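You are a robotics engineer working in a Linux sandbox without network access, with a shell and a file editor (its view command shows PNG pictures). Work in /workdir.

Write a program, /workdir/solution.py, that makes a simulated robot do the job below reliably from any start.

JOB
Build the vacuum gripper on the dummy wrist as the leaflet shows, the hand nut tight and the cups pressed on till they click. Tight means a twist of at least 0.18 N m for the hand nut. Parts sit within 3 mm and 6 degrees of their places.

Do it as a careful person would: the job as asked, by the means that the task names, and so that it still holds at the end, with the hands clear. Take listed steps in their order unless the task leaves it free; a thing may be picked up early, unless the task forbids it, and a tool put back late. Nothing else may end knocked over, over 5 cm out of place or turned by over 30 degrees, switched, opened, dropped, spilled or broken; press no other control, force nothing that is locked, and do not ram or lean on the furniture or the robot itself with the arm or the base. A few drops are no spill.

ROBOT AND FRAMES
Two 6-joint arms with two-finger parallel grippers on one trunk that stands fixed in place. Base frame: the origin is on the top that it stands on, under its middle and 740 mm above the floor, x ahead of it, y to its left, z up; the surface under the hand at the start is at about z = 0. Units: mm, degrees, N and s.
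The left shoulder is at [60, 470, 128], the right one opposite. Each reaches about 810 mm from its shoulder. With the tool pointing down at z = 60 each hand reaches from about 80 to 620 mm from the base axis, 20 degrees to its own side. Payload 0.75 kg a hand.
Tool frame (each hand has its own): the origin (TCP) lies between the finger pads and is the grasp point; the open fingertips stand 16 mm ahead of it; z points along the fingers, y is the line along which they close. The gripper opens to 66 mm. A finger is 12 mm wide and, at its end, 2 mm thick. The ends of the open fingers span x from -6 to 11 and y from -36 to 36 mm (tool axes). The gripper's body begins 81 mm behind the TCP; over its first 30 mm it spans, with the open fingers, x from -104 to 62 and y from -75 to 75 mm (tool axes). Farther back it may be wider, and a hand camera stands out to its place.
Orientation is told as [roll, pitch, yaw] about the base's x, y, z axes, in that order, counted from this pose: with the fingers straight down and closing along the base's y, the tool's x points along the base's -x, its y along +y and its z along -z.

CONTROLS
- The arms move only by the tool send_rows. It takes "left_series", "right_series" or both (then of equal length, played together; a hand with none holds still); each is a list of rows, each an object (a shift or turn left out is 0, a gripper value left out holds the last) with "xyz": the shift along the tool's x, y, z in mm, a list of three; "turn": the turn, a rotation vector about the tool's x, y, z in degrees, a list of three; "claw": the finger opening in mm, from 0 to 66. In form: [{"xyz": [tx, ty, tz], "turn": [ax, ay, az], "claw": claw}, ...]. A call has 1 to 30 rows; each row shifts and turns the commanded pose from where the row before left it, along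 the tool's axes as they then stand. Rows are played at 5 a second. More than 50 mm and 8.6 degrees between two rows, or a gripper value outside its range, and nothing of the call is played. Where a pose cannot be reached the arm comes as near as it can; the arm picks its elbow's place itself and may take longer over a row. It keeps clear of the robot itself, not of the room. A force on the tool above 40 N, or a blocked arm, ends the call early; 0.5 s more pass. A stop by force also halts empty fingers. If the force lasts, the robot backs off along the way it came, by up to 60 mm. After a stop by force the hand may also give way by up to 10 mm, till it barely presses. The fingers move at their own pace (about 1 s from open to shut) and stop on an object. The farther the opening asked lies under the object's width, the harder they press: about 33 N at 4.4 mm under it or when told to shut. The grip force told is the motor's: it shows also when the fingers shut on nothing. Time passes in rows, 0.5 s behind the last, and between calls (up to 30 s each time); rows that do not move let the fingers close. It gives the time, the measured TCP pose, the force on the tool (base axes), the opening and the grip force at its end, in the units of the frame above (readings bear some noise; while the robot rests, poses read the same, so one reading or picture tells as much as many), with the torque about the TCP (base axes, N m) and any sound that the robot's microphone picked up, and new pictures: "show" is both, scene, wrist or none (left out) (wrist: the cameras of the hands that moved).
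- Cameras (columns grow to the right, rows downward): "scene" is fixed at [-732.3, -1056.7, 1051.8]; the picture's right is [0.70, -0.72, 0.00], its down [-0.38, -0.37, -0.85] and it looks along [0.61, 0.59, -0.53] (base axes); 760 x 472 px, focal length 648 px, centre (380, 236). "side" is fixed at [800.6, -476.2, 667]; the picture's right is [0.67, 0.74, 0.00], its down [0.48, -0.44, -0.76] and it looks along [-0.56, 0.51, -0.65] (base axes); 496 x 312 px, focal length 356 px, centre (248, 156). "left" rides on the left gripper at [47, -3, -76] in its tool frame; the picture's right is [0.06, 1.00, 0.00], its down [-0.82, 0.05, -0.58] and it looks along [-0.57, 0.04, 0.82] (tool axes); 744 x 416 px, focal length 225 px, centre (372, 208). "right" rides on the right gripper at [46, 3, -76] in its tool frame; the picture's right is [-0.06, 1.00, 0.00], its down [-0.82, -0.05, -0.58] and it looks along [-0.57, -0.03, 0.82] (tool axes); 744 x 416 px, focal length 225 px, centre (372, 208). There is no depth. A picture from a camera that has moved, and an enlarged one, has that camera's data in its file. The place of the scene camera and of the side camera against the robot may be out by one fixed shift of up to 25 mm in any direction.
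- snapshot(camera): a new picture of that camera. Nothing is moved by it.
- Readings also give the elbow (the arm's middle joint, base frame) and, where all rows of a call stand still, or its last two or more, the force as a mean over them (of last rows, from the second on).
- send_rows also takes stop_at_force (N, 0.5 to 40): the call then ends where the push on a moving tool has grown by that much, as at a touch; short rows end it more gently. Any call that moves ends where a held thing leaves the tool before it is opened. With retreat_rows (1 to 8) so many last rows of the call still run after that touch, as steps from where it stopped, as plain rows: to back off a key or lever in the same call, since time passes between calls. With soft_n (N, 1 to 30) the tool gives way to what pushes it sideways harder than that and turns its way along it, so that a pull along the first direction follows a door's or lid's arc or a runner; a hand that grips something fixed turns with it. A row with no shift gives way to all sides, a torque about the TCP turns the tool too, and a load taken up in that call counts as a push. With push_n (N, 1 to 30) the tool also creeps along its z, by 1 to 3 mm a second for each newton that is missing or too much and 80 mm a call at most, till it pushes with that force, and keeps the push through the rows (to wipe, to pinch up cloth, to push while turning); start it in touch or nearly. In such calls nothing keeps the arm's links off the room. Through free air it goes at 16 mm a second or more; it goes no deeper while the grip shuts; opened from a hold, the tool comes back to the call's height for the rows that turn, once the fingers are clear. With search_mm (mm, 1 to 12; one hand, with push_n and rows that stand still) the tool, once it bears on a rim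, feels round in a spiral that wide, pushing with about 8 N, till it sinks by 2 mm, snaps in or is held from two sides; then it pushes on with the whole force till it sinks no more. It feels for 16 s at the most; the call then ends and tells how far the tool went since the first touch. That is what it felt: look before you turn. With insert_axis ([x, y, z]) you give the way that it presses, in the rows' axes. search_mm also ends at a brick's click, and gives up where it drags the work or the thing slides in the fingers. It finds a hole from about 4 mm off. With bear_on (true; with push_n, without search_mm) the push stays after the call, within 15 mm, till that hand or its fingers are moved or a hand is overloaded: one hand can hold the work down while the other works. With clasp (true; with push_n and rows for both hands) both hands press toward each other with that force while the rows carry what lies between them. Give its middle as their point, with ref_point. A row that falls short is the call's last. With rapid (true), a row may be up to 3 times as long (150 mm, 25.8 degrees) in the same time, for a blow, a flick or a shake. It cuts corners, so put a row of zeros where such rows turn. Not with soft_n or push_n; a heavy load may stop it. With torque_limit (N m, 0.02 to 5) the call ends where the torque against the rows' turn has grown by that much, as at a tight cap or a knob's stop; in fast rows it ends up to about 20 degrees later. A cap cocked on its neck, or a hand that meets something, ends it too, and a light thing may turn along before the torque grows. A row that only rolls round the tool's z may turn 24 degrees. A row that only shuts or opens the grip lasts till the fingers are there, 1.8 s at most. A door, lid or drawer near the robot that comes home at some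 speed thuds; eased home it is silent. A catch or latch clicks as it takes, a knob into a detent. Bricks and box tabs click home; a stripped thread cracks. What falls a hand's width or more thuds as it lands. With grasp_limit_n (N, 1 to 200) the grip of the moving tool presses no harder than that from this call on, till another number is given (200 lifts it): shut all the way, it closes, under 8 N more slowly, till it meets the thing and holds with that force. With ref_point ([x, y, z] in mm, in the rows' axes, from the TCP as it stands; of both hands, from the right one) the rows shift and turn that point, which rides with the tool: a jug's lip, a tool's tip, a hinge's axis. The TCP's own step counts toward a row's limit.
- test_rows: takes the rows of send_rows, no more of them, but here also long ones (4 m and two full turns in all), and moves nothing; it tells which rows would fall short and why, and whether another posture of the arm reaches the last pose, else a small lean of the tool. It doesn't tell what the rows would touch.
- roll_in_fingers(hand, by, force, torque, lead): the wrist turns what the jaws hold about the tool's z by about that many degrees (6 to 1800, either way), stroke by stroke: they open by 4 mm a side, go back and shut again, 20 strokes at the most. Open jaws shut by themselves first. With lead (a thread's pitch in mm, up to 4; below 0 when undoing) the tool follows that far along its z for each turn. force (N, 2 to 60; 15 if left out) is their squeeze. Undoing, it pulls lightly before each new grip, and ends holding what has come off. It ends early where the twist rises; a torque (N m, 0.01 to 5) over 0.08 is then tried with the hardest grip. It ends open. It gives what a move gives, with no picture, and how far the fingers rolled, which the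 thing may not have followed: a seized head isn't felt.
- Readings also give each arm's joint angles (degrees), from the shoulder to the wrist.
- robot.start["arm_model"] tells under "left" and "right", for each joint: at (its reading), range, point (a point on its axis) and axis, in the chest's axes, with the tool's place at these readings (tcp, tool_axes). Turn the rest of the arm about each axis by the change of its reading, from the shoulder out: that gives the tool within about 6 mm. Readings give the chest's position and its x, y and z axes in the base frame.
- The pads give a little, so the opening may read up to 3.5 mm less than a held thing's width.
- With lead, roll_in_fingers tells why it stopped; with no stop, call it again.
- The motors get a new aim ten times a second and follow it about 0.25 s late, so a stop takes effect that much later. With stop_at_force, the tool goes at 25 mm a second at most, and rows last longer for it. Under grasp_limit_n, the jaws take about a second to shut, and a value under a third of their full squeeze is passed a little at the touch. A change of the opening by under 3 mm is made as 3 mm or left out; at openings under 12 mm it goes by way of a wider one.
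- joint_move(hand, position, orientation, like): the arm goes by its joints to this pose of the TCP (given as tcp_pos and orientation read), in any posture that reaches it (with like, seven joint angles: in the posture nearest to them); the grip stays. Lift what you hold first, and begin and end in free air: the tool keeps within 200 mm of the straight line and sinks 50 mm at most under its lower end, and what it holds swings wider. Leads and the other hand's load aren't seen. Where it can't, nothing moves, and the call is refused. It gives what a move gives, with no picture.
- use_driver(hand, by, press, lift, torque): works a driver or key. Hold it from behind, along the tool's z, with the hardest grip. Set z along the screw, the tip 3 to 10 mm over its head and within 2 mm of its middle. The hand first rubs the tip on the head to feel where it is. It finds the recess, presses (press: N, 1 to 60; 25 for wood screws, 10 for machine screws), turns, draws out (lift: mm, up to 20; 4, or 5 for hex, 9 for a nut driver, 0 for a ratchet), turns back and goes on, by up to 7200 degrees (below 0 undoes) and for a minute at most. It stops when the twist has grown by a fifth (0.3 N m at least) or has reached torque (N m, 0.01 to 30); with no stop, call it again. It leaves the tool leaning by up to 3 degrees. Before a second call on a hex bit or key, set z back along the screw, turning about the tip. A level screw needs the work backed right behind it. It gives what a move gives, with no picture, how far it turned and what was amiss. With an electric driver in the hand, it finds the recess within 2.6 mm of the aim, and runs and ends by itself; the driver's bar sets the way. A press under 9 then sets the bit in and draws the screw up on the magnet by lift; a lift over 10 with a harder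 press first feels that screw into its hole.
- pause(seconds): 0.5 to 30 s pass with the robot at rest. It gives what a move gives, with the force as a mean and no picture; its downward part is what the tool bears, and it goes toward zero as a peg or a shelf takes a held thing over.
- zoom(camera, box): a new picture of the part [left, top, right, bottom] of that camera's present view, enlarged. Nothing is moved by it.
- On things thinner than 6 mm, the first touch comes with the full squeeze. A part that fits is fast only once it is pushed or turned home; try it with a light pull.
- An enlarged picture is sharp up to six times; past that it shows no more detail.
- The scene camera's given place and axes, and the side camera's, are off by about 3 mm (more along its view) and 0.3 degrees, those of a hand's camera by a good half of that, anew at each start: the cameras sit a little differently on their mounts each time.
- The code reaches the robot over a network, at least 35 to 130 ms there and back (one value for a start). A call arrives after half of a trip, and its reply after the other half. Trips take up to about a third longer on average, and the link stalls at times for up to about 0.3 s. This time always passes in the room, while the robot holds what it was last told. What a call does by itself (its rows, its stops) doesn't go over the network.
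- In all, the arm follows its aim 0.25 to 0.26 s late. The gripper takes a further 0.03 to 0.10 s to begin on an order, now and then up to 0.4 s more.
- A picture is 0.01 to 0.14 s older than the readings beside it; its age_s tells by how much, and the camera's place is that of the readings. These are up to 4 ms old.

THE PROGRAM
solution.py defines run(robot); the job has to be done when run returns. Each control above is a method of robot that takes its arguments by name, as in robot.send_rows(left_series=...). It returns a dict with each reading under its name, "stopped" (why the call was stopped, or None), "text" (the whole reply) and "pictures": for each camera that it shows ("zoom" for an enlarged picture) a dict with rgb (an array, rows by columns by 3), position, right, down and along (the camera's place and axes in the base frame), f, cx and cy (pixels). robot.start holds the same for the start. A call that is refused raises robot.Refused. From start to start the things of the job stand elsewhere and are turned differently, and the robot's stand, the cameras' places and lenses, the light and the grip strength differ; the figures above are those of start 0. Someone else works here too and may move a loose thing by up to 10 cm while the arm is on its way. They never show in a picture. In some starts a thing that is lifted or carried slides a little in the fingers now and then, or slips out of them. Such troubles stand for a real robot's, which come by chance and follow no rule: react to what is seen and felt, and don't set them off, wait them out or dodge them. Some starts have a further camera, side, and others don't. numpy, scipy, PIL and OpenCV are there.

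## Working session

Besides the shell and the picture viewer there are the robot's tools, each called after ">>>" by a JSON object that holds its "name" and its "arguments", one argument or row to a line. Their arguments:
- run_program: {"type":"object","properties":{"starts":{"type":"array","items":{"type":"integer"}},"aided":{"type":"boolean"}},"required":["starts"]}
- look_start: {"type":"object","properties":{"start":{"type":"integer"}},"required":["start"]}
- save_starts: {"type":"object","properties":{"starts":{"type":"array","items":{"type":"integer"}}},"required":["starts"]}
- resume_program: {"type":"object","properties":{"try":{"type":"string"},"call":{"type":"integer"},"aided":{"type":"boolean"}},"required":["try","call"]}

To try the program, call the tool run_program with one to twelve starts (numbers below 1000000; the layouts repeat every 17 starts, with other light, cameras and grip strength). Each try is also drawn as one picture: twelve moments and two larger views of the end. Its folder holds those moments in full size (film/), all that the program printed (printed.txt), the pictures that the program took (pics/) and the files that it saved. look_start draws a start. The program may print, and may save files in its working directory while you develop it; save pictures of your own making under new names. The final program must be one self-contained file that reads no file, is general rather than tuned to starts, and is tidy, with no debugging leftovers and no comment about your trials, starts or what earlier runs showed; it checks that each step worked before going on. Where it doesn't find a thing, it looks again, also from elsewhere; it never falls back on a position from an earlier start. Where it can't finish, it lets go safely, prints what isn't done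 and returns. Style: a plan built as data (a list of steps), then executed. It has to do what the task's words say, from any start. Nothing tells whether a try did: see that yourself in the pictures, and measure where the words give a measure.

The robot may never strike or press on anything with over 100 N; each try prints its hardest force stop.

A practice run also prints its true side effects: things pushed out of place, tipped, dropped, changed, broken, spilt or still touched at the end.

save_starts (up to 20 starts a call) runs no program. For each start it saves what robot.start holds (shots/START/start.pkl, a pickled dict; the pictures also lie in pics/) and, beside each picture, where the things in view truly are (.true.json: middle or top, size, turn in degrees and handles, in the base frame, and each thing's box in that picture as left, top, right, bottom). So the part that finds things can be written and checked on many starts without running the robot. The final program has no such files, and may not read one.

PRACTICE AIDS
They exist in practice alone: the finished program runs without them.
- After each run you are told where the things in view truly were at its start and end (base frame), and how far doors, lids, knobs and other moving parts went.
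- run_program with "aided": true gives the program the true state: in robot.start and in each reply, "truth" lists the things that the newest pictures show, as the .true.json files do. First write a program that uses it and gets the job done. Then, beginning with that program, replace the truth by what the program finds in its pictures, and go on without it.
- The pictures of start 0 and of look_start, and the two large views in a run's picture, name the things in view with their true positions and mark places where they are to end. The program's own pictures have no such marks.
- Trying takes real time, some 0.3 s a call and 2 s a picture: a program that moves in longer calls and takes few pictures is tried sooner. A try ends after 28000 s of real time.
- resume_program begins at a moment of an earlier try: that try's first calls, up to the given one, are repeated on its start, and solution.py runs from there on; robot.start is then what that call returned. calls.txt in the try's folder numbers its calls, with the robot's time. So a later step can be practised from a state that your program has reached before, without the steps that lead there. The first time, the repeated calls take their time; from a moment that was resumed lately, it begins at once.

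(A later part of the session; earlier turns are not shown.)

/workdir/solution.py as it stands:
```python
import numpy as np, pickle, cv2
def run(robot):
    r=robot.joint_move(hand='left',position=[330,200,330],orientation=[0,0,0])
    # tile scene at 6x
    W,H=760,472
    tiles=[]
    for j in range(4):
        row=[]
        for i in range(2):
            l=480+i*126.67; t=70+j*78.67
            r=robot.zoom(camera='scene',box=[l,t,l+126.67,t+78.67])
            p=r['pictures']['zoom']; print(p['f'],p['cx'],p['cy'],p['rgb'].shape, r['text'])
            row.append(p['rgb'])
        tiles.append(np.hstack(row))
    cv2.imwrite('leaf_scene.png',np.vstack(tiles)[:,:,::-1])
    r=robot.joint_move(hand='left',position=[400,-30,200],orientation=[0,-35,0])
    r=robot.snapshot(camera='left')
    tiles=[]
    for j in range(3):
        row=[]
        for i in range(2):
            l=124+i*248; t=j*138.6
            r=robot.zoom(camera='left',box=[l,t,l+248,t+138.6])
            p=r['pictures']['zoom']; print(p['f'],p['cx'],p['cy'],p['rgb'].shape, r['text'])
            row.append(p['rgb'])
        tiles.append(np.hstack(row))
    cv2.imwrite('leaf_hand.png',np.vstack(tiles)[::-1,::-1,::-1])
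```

View /workdir/runs/003_start16/leaf_hand.png

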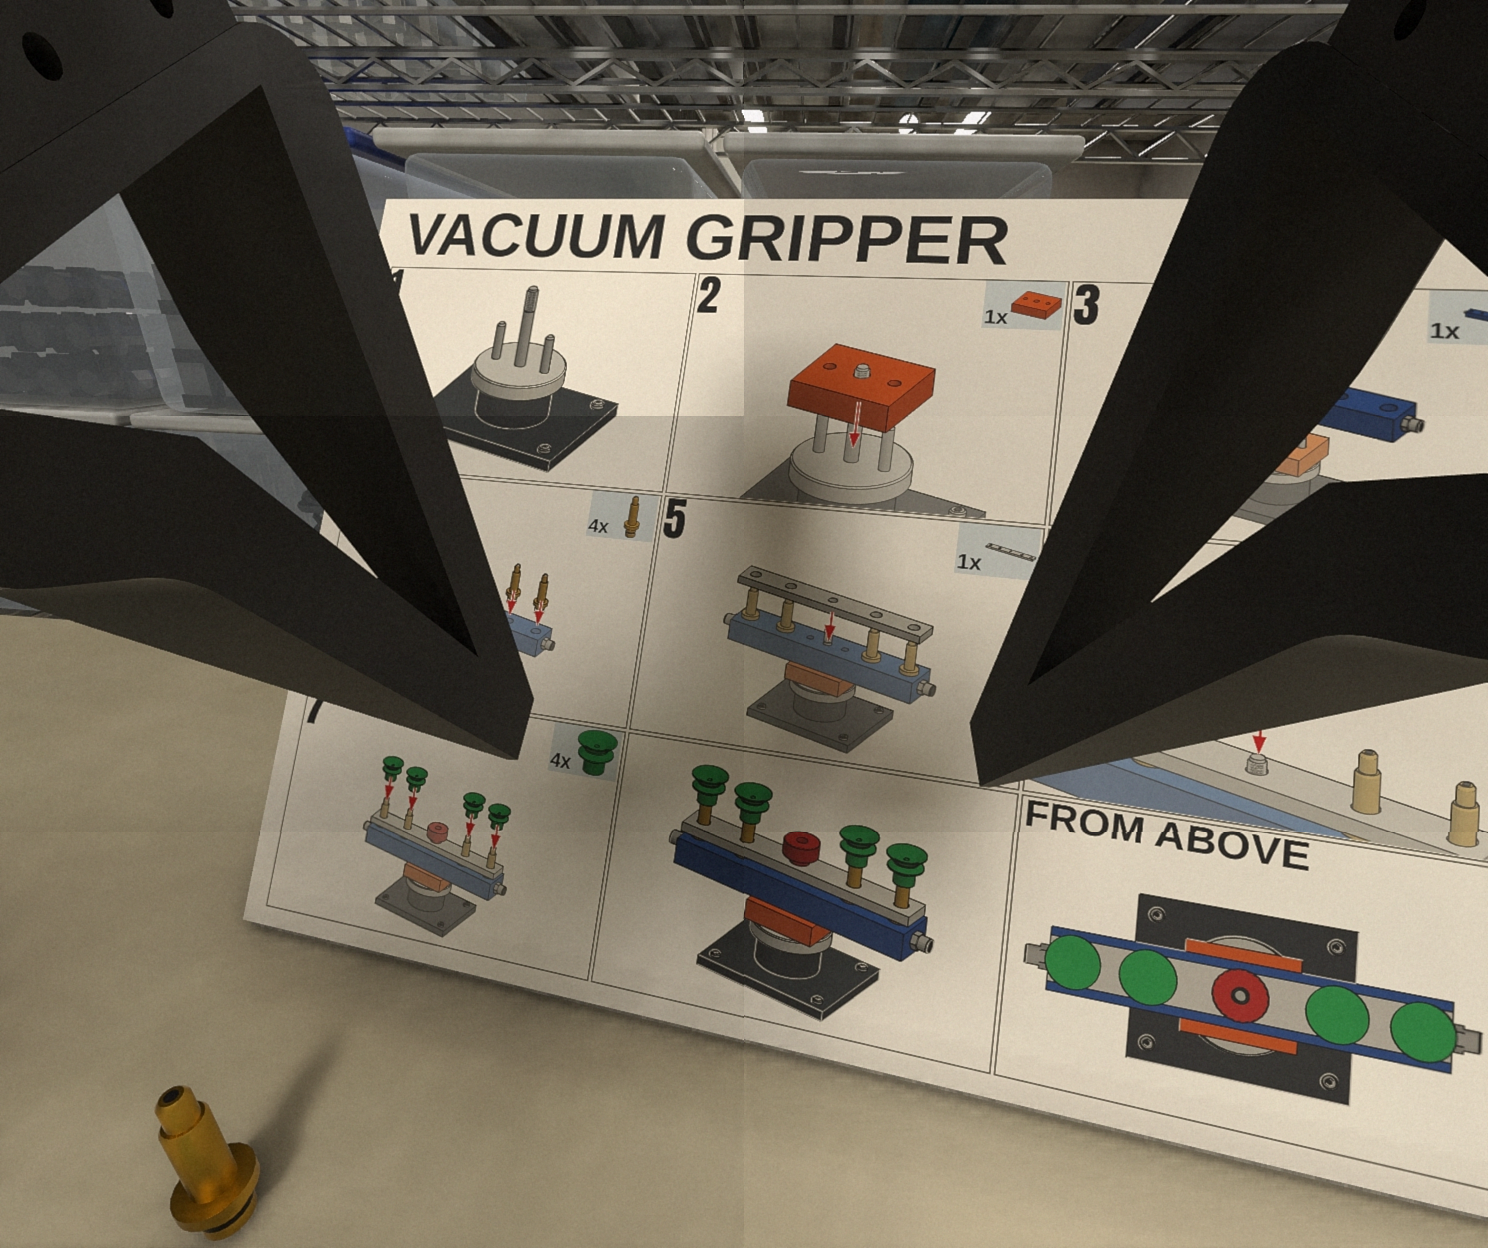

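View /workdir/runs/003_start16/leaf_scene.png

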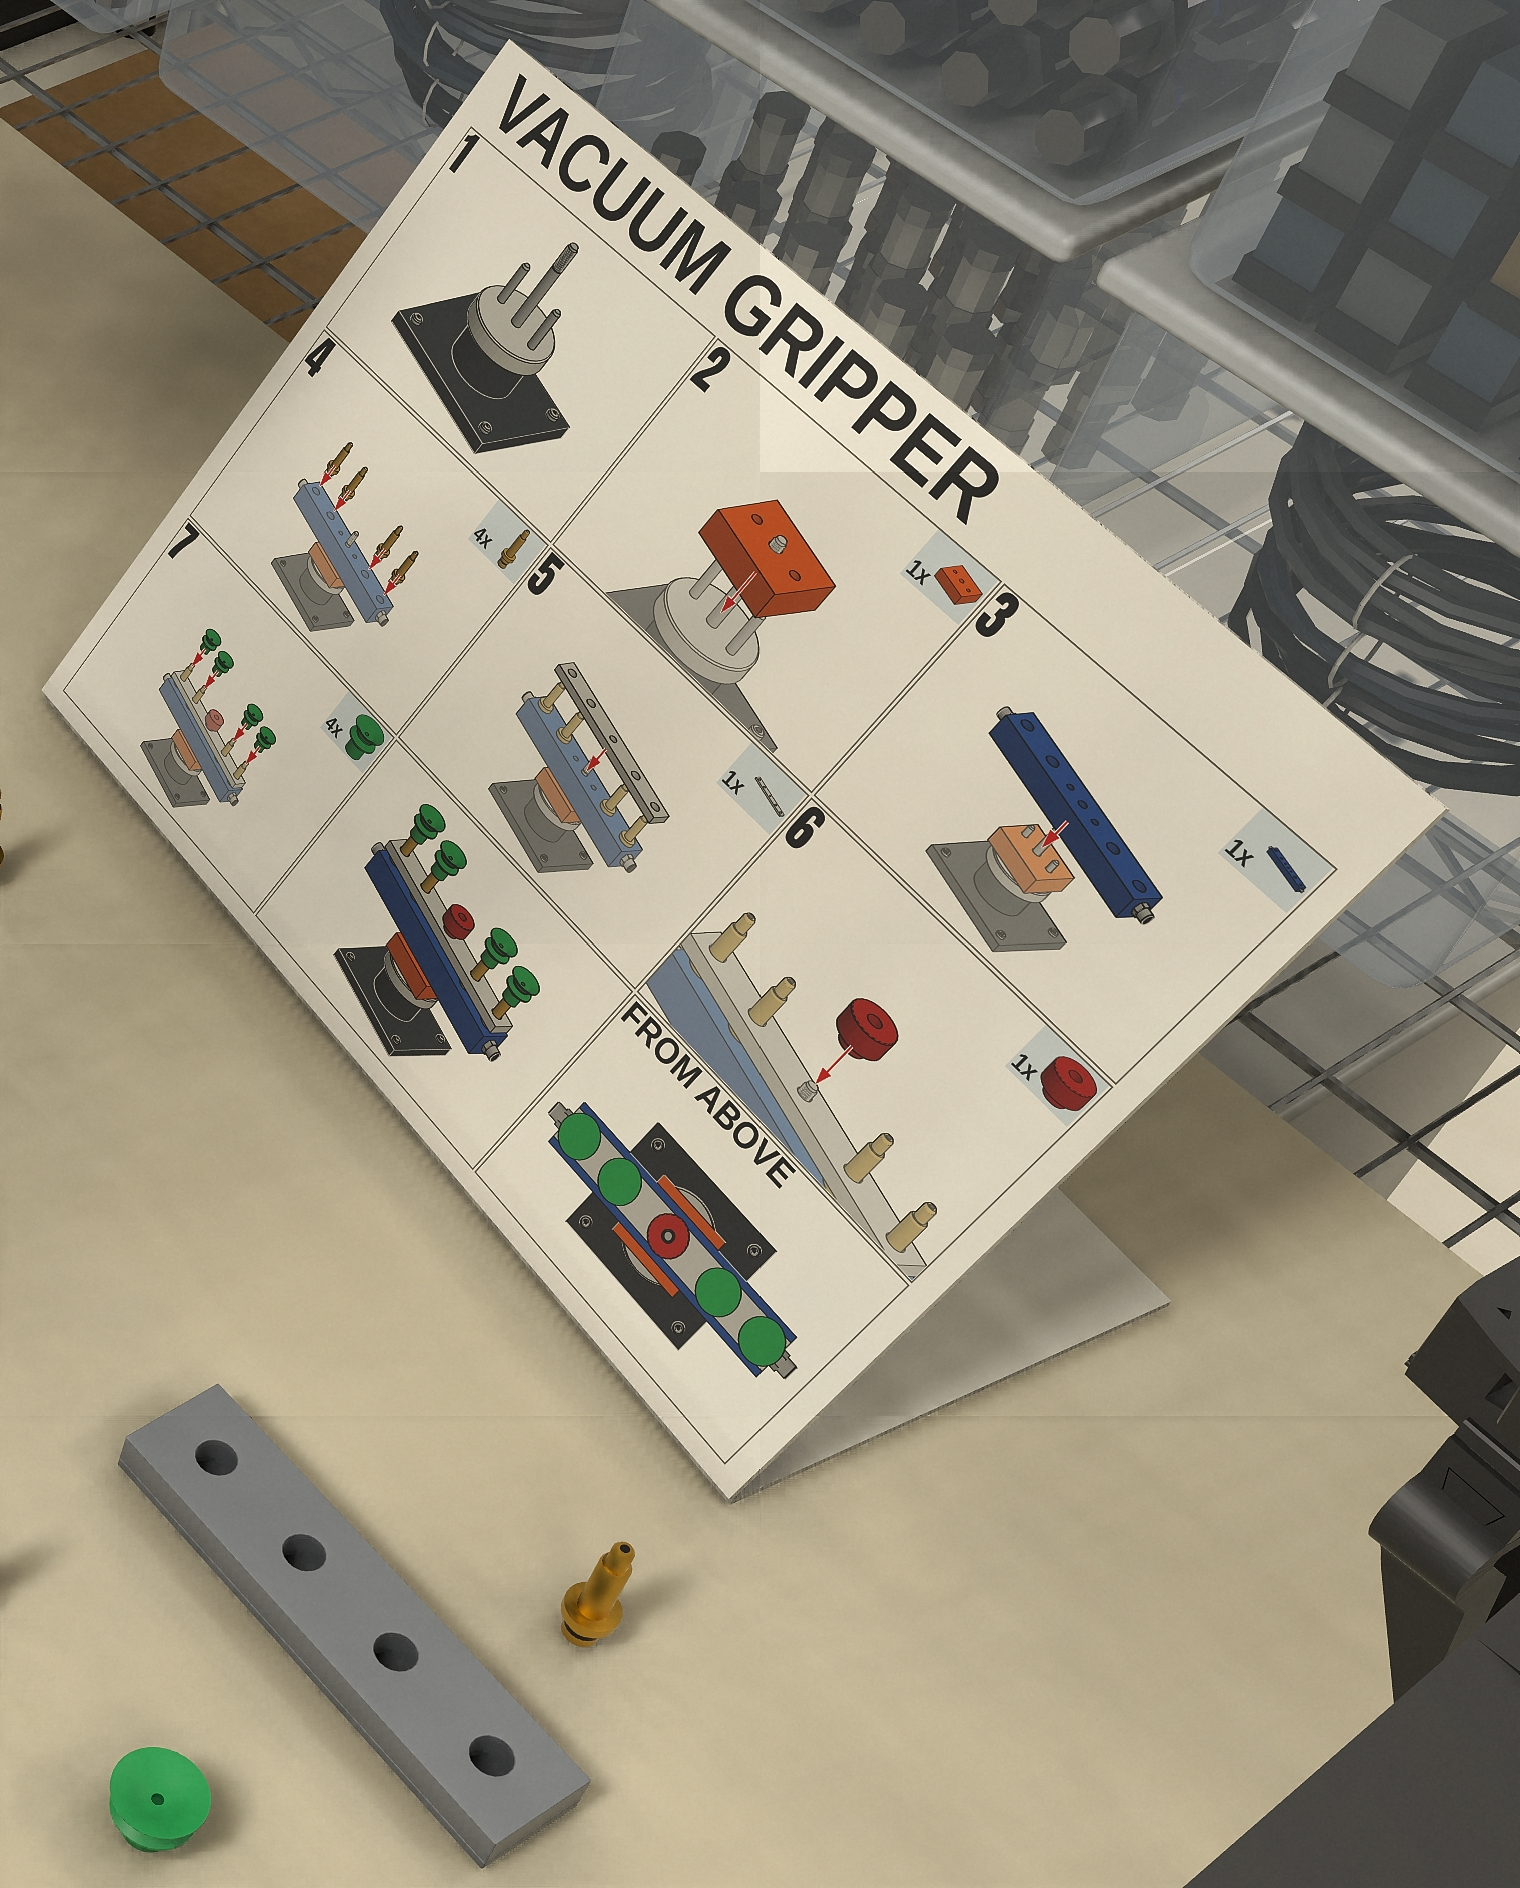

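```bash
cd /workdir; mkdir -p dev; cat > dev/x1.py <<'E'
import numpy as np, pickle, cv2, time
from scipy.spatial.transform import Rotation as Rot
R0=np.diag([-1.,1,-1])
def ori2R(o): return Rot.from_euler('xyz',o,degrees=True).as_matrix()@R0
def run(robot):
    h='left'
    def show(tag,r): print(f"{tag:14s} t={r['time']:.1f}",r[h+'_tcp_pos'],r[h+'_orientation'],r[h+'_contact_force'],r[h+'_ft_torque'],r[h+'_joint angles'],r['stopped'])
    r=robot.joint_move(hand=h,position=[260,0,170],orientation=[0,0,0]); show('jm',r)
    print(r.keys())
    for i in range(3):
        r=robot.send_rows(left_series=[{}]); show('zero',r)
    print(r['text'])
    r=robot.pause(seconds=1); show('pause',r)
    for ax in range(3):
        for sg in (1,-1,-1,1):
            for i in range(5):
                v=[0,0,0]; v[ax]=sg*1.0
                r=robot.send_rows(left_series=[{'xyz':v}]); show(str(v),r)
    for ax in range(3):
        for sg in (1,-1,-1,1):
            for i in range(3):
                v=[0,0,0]; v[ax]=sg*1.0
                r=robot.send_rows(left_series=[{'turn':v}]); show('turn'+str(v),r)
    for ax in range(3):
        for sg in (1,-1,-1,1):
            v=[0,0,0]; v[ax]=sg*20.0
            r=robot.send_rows(left_series=[{'xyz':v}]); show(str(v),r)
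E
cp dev/x1.py solution.py
```

```text
(no output)
```

>>> {"name": "run_program", "arguments": {
  "starts": [0]
}}

```text
start 0: the program crashed; ended at 0 s after 1 calls; force stops 0; side effects: none; picture: runs/004_start0/film.png
truly, at the start (base frame, mm): wrist adapter middle [412.0, 288.0, 8.0], turned 140.0 degrees; vacuum manifold middle [181.0, 36.0, 11.0], turned -58.0 degrees; cup stem middle [300.0, 116.0, 26.0], turned 91.0 degrees; cup stem middle [419.0, -260.0, 26.0], turned 11.0 degrees; cup stem middle [460.0, 18.0, 26.0], turned 150.0 degrees; cup stem middle [419.0, -360.0, 26.0], turned 84.0 degrees; clamp strip middle [328.0, 343.0, 18.0], turned -94.0 degrees; hand nut middle [201.0, 388.0, 9.0], turned -151.0 degrees; suction cup middle [430.0, 71.0, 12.0], turned 102.0 degrees; suction cup middle [140.0, -189.0, 12.0], turned -1.0 degrees; suction cup middle [362.0, -39.0, 12.0], turned -64.0 degrees; suction cup middle [433.0, -138.0, 12.0], turned -120.0 degrees; stem holder middle [355.0, -205.0, 9.0], turned -90.0 degrees; strip rest middle [328.0, 343.0, 7.0], turned -94.0 degrees; leaflet middle [600.0, 106.0, 133.0], turned -92.0 degrees
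truly, at the end (base frame, mm): wrist adapter middle [412.0, 288.0, 8.0], turned 140.0 degrees; vacuum manifold middle [181.0, 36.0, 11.0], turned -58.0 degrees; cup stem middle [300.0, 116.0, 26.0], turned 91.0 degrees; cup stem middle [419.0, -260.0, 26.0], turned 11.0 degrees; cup stem middle [460.0, 18.0, 26.0], turned 150.0 degrees; cup stem middle [419.0, -360.0, 26.0], turned 84.0 degrees; clamp strip middle [328.0, 343.0, 18.0], turned -94.0 degrees; hand nut middle [201.0, 388.0, 9.0], turned -151.0 degrees; suction cup middle [430.0, 71.0, 12.0], turned 102.0 degrees; suction cup middle [140.0, -189.0, 12.0], turned -1.0 degrees; suction cup middle [362.0, -39.0, 12.0], turned -64.0 degrees; suction cup middle [433.0, -138.0, 12.0], turned -120.0 degrees; stem holder middle [355.0, -205.0, 9.0], turned -90.0 degrees; strip rest middle [328.0, 343.0, 7.0], turned -94.0 degrees; leaflet middle [600.0, 106.0, 133.0], turned -92.0 degrees
Traceback (most recent call last):
  File "solution.py", line 8, in run
    r=robot.joint_move(hand=h,position=[260,0,170],orientation=[0,0,0]); show('jm',r)
Refused: it found no way there; nothing moved
```

```bash
cd /workdir; sed -i "s|    r=robot.joint_move(hand=h,position=\[260,0,170\]|    robot.joint_move(hand='right',position=[300,-400,300],orientation=[0,0,0])\n&|" dev/x1.py; cp dev/x1.py solution.py
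```

```text
(no output)
```

>>> {"name": "run_program", "arguments": {
  "starts": [0]
}}

```text
start 0: the program ran to its end; ended at 90 s after 114 calls; force stops 0; side effects: none; picture: runs/005_start0/film.png
truly, at the start (base frame, mm): wrist adapter middle [412.0, 288.0, 8.0], turned 140.0 degrees; vacuum manifold middle [181.0, 36.0, 11.0], turned -58.0 degrees; cup stem middle [300.0, 116.0, 26.0], turned 91.0 degrees; cup stem middle [419.0, -260.0, 26.0], turned 11.0 degrees; cup stem middle [460.0, 18.0, 26.0], turned 150.0 degrees; cup stem middle [419.0, -360.0, 26.0], turned 84.0 degrees; clamp strip middle [328.0, 343.0, 18.0], turned -94.0 degrees; hand nut middle [201.0, 388.0, 9.0], turned -151.0 degrees; suction cup middle [430.0, 71.0, 12.0], turned 102.0 degrees; suction cup middle [140.0, -189.0, 12.0], turned -1.0 degrees; suction cup middle [362.0, -39.0, 12.0], turned -64.0 degrees; suction cup middle [433.0, -138.0, 12.0], turned -120.0 degrees; stem holder middle [355.0, -205.0, 9.0], turned -90.0 degrees; strip rest middle [328.0, 343.0, 7.0], turned -94.0 degrees; leaflet middle [600.0, 106.0, 133.0], turned -92.0 degrees
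truly, at the end (base frame, mm): wrist adapter middle [412.0, 288.0, 8.0], turned 140.0 degrees; vacuum manifold middle [181.0, 36.0, 11.0], turned -58.0 degrees; cup stem middle [300.0, 116.0, 26.0], turned 91.0 degrees; cup stem middle [419.0, -260.0, 26.0], turned 11.0 degrees; cup stem middle [460.0, 18.0, 26.0], turned 150.0 degrees; cup stem middle [419.0, -360.0, 26.0], turned 84.0 degrees; clamp strip middle [328.0, 343.0, 18.0], turned -94.0 degrees; hand nut middle [201.0, 388.0, 9.0], turned -151.0 degrees; suction cup middle [430.0, 71.0, 12.0], turned 102.0 degrees; suction cup middle [140.0, -189.0, 12.0], turned -1.0 degrees; suction cup middle [362.0, -39.0, 12.0], turned -64.0 degrees; suction cup middle [433.0, -138.0, 12.0], turned -120.0 degrees; stem holder middle [355.0, -205.0, 9.0], turned -90.0 degrees; leaflet middle [600.0, 106.0, 133.0], turned -92.0 degrees; strip rest middle [328.0, 343.0, 7.0], turned -94.0 degrees
-0.02] [67.1, 33.3, 0.0, 53.6, -0.1, 94.3, 67.8] None
turn[0, 0, -1.0] t=77.4 [259.0, 0.5, 161.9] [1.2, 0.3, 1.7] [-1.9, 3.5, -1.2] [-0.01, -0.04, 0.0] [67.1, 33.4, 0.0, 53.6, -0.1, 94.3, 68.7] None
turn[0, 0, -1.0] t=78.2 [259.1, 0.5, 161.9] [1.2, 0.3, 2.7] [0.1, -2.1, 0.9] [0.12, 0.0, -0.03] [67.1, 33.4, 0.0, 53.6, -0.1, 94.3, 69.7] None
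turn[0, 0, 1.0] t=78.9 [259.1, 0.5, 161.8] [1.3, 0.3, 2.3] [0.4, -0.8, 0.7] [0.08, 0.01, -0.01] [67.1, 33.4, 0.0, 53.6, -0.1, 94.3, 69.3] None
turn[0, 0, 1.0] t=79.7 [259.1, 0.5, 161.8] [1.2, 0.3, 1.3] [-1.6, 3.2, -1.4] [-0.01, -0.02, 0.03] [67.1, 33.4, 0.0, 53.6, -0.1, 94.3, 68.3] None
turn[0, 0, 1.0] t=80.4 [259.1, 0.5, 161.8] [1.2, 0.3, 0.3] [-2.1, 3.8, -1.1] [0.0, -0.03, 0.03] [67.1, 33.4, 0.0, 53.6, -0.1, 94.3, 67.3] None
[20.0, 0, 0]   t=81.2 [241.0, -0.0, 152.2] [2.4, 0.7, 0.0] [3.2, -8.2, 2.1] [0.14, -0.02, -0.01] [69.0, 32.7, 0.0, 56.6, -0.1, 93.2, 69.0] None
[-20.0, 0, 0]  t=82.0 [259.9, 2.6, 162.1] [1.1, 0.3, 0.2] [-1.5, 6.9, -0.8] [-0.09, -0.05, 0.01] [66.9, 32.9, 0.0, 54.4, -0.1, 93.8, 67.1] None
[-20.0, 0, 0]  t=82.7 [280.3, 1.6, 162.6] [1.1, 0.3, 0.2] [-3.2, 7.2, -2.1] [-0.1, -0.02, -0.01] [64.9, 35.4, 0.0, 49.9, -0.1, 95.8, 65.0] None
[20.0, 0, 0]   t=83.5 [261.2, -0.9, 151.7] [2.3, 0.8, -0.2] [3.8, -8.6, 1.0] [0.15, 0.0, -0.03] [66.9, 35.0, 0.0, 52.8, -0.1, 94.7, 66.6] None
[0, 20.0, 0]   t=84.2 [260.3, 17.9, 153.9] [2.2, 0.8, 0.1] [3.5, -7.0, 0.9] [0.1, -0.03, 0.01] [66.2, 30.2, 0.0, 60.5, -0.1, 91.6, 66.2] None
[0, -20.0, 0]  t=85.0 [259.9, 2.2, 163.1] [1.1, 0.3, -0.1] [-2.3, 6.8, -2.5] [-0.09, -0.06, -0.03] [66.9, 32.9, 0.0, 54.2, -0.1, 94.1, 66.8] None
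[0, -20.0, 0]  t=85.8 [259.5, -18.9, 163.1] [1.1, 0.3, -0.1] [-2.8, 6.5, -2.3] [-0.06, -0.07, -0.02] [67.8, 38.9, 0.0, 43.7, -0.1, 98.6, 67.6] None
[0, 20.0, 0]   t=86.5 [259.4, -2.1, 152.1] [2.2, 0.8, 0.0] [2.7, -8.3, 0.5] [0.09, -0.02, 0.01] [67.2, 35.0, 0.0, 52.6, -0.1, 94.7, 67.1] None
[0, 0, 20.0]   t=87.3 [259.2, -0.3, 132.1] [2.3, 0.8, 0.0] [3.1, -7.1, 1.1] [0.13, 0.03, 0.01] [67.1, 34.6, 0.0, 57.1, -0.1, 90.7, 67.0] None
[0, 0, -20.0]  t=88.0 [258.8, 0.7, 147.2] [2.6, 0.9, 0.0] [0.3, -1.4, -2.4] [-0.14, -0.07, 0.03] [67.1, 34.6, 0.0, 54.4, -0.1, 93.8, 67.0] None
[0, 0, -20.0]  t=88.8 [259.3, 0.3, 171.8] [2.0, 0.7, 0.0] [-0.7, 1.1, -2.6] [-0.08, -0.09, -0.01] [67.1, 34.5, 0.0, 49.7, -0.1, 97.9, 67.0] None
[0, 0, 20.0]   t=89.6 [260.0, -0.4, 153.6] [2.1, 0.8, 0.0] [2.8, -7.2, 1.4] [0.11, 0.03, 0.03] [67.0, 34.6, 0.0, 53.2, -0.1, 94.5, 66.9] None
```

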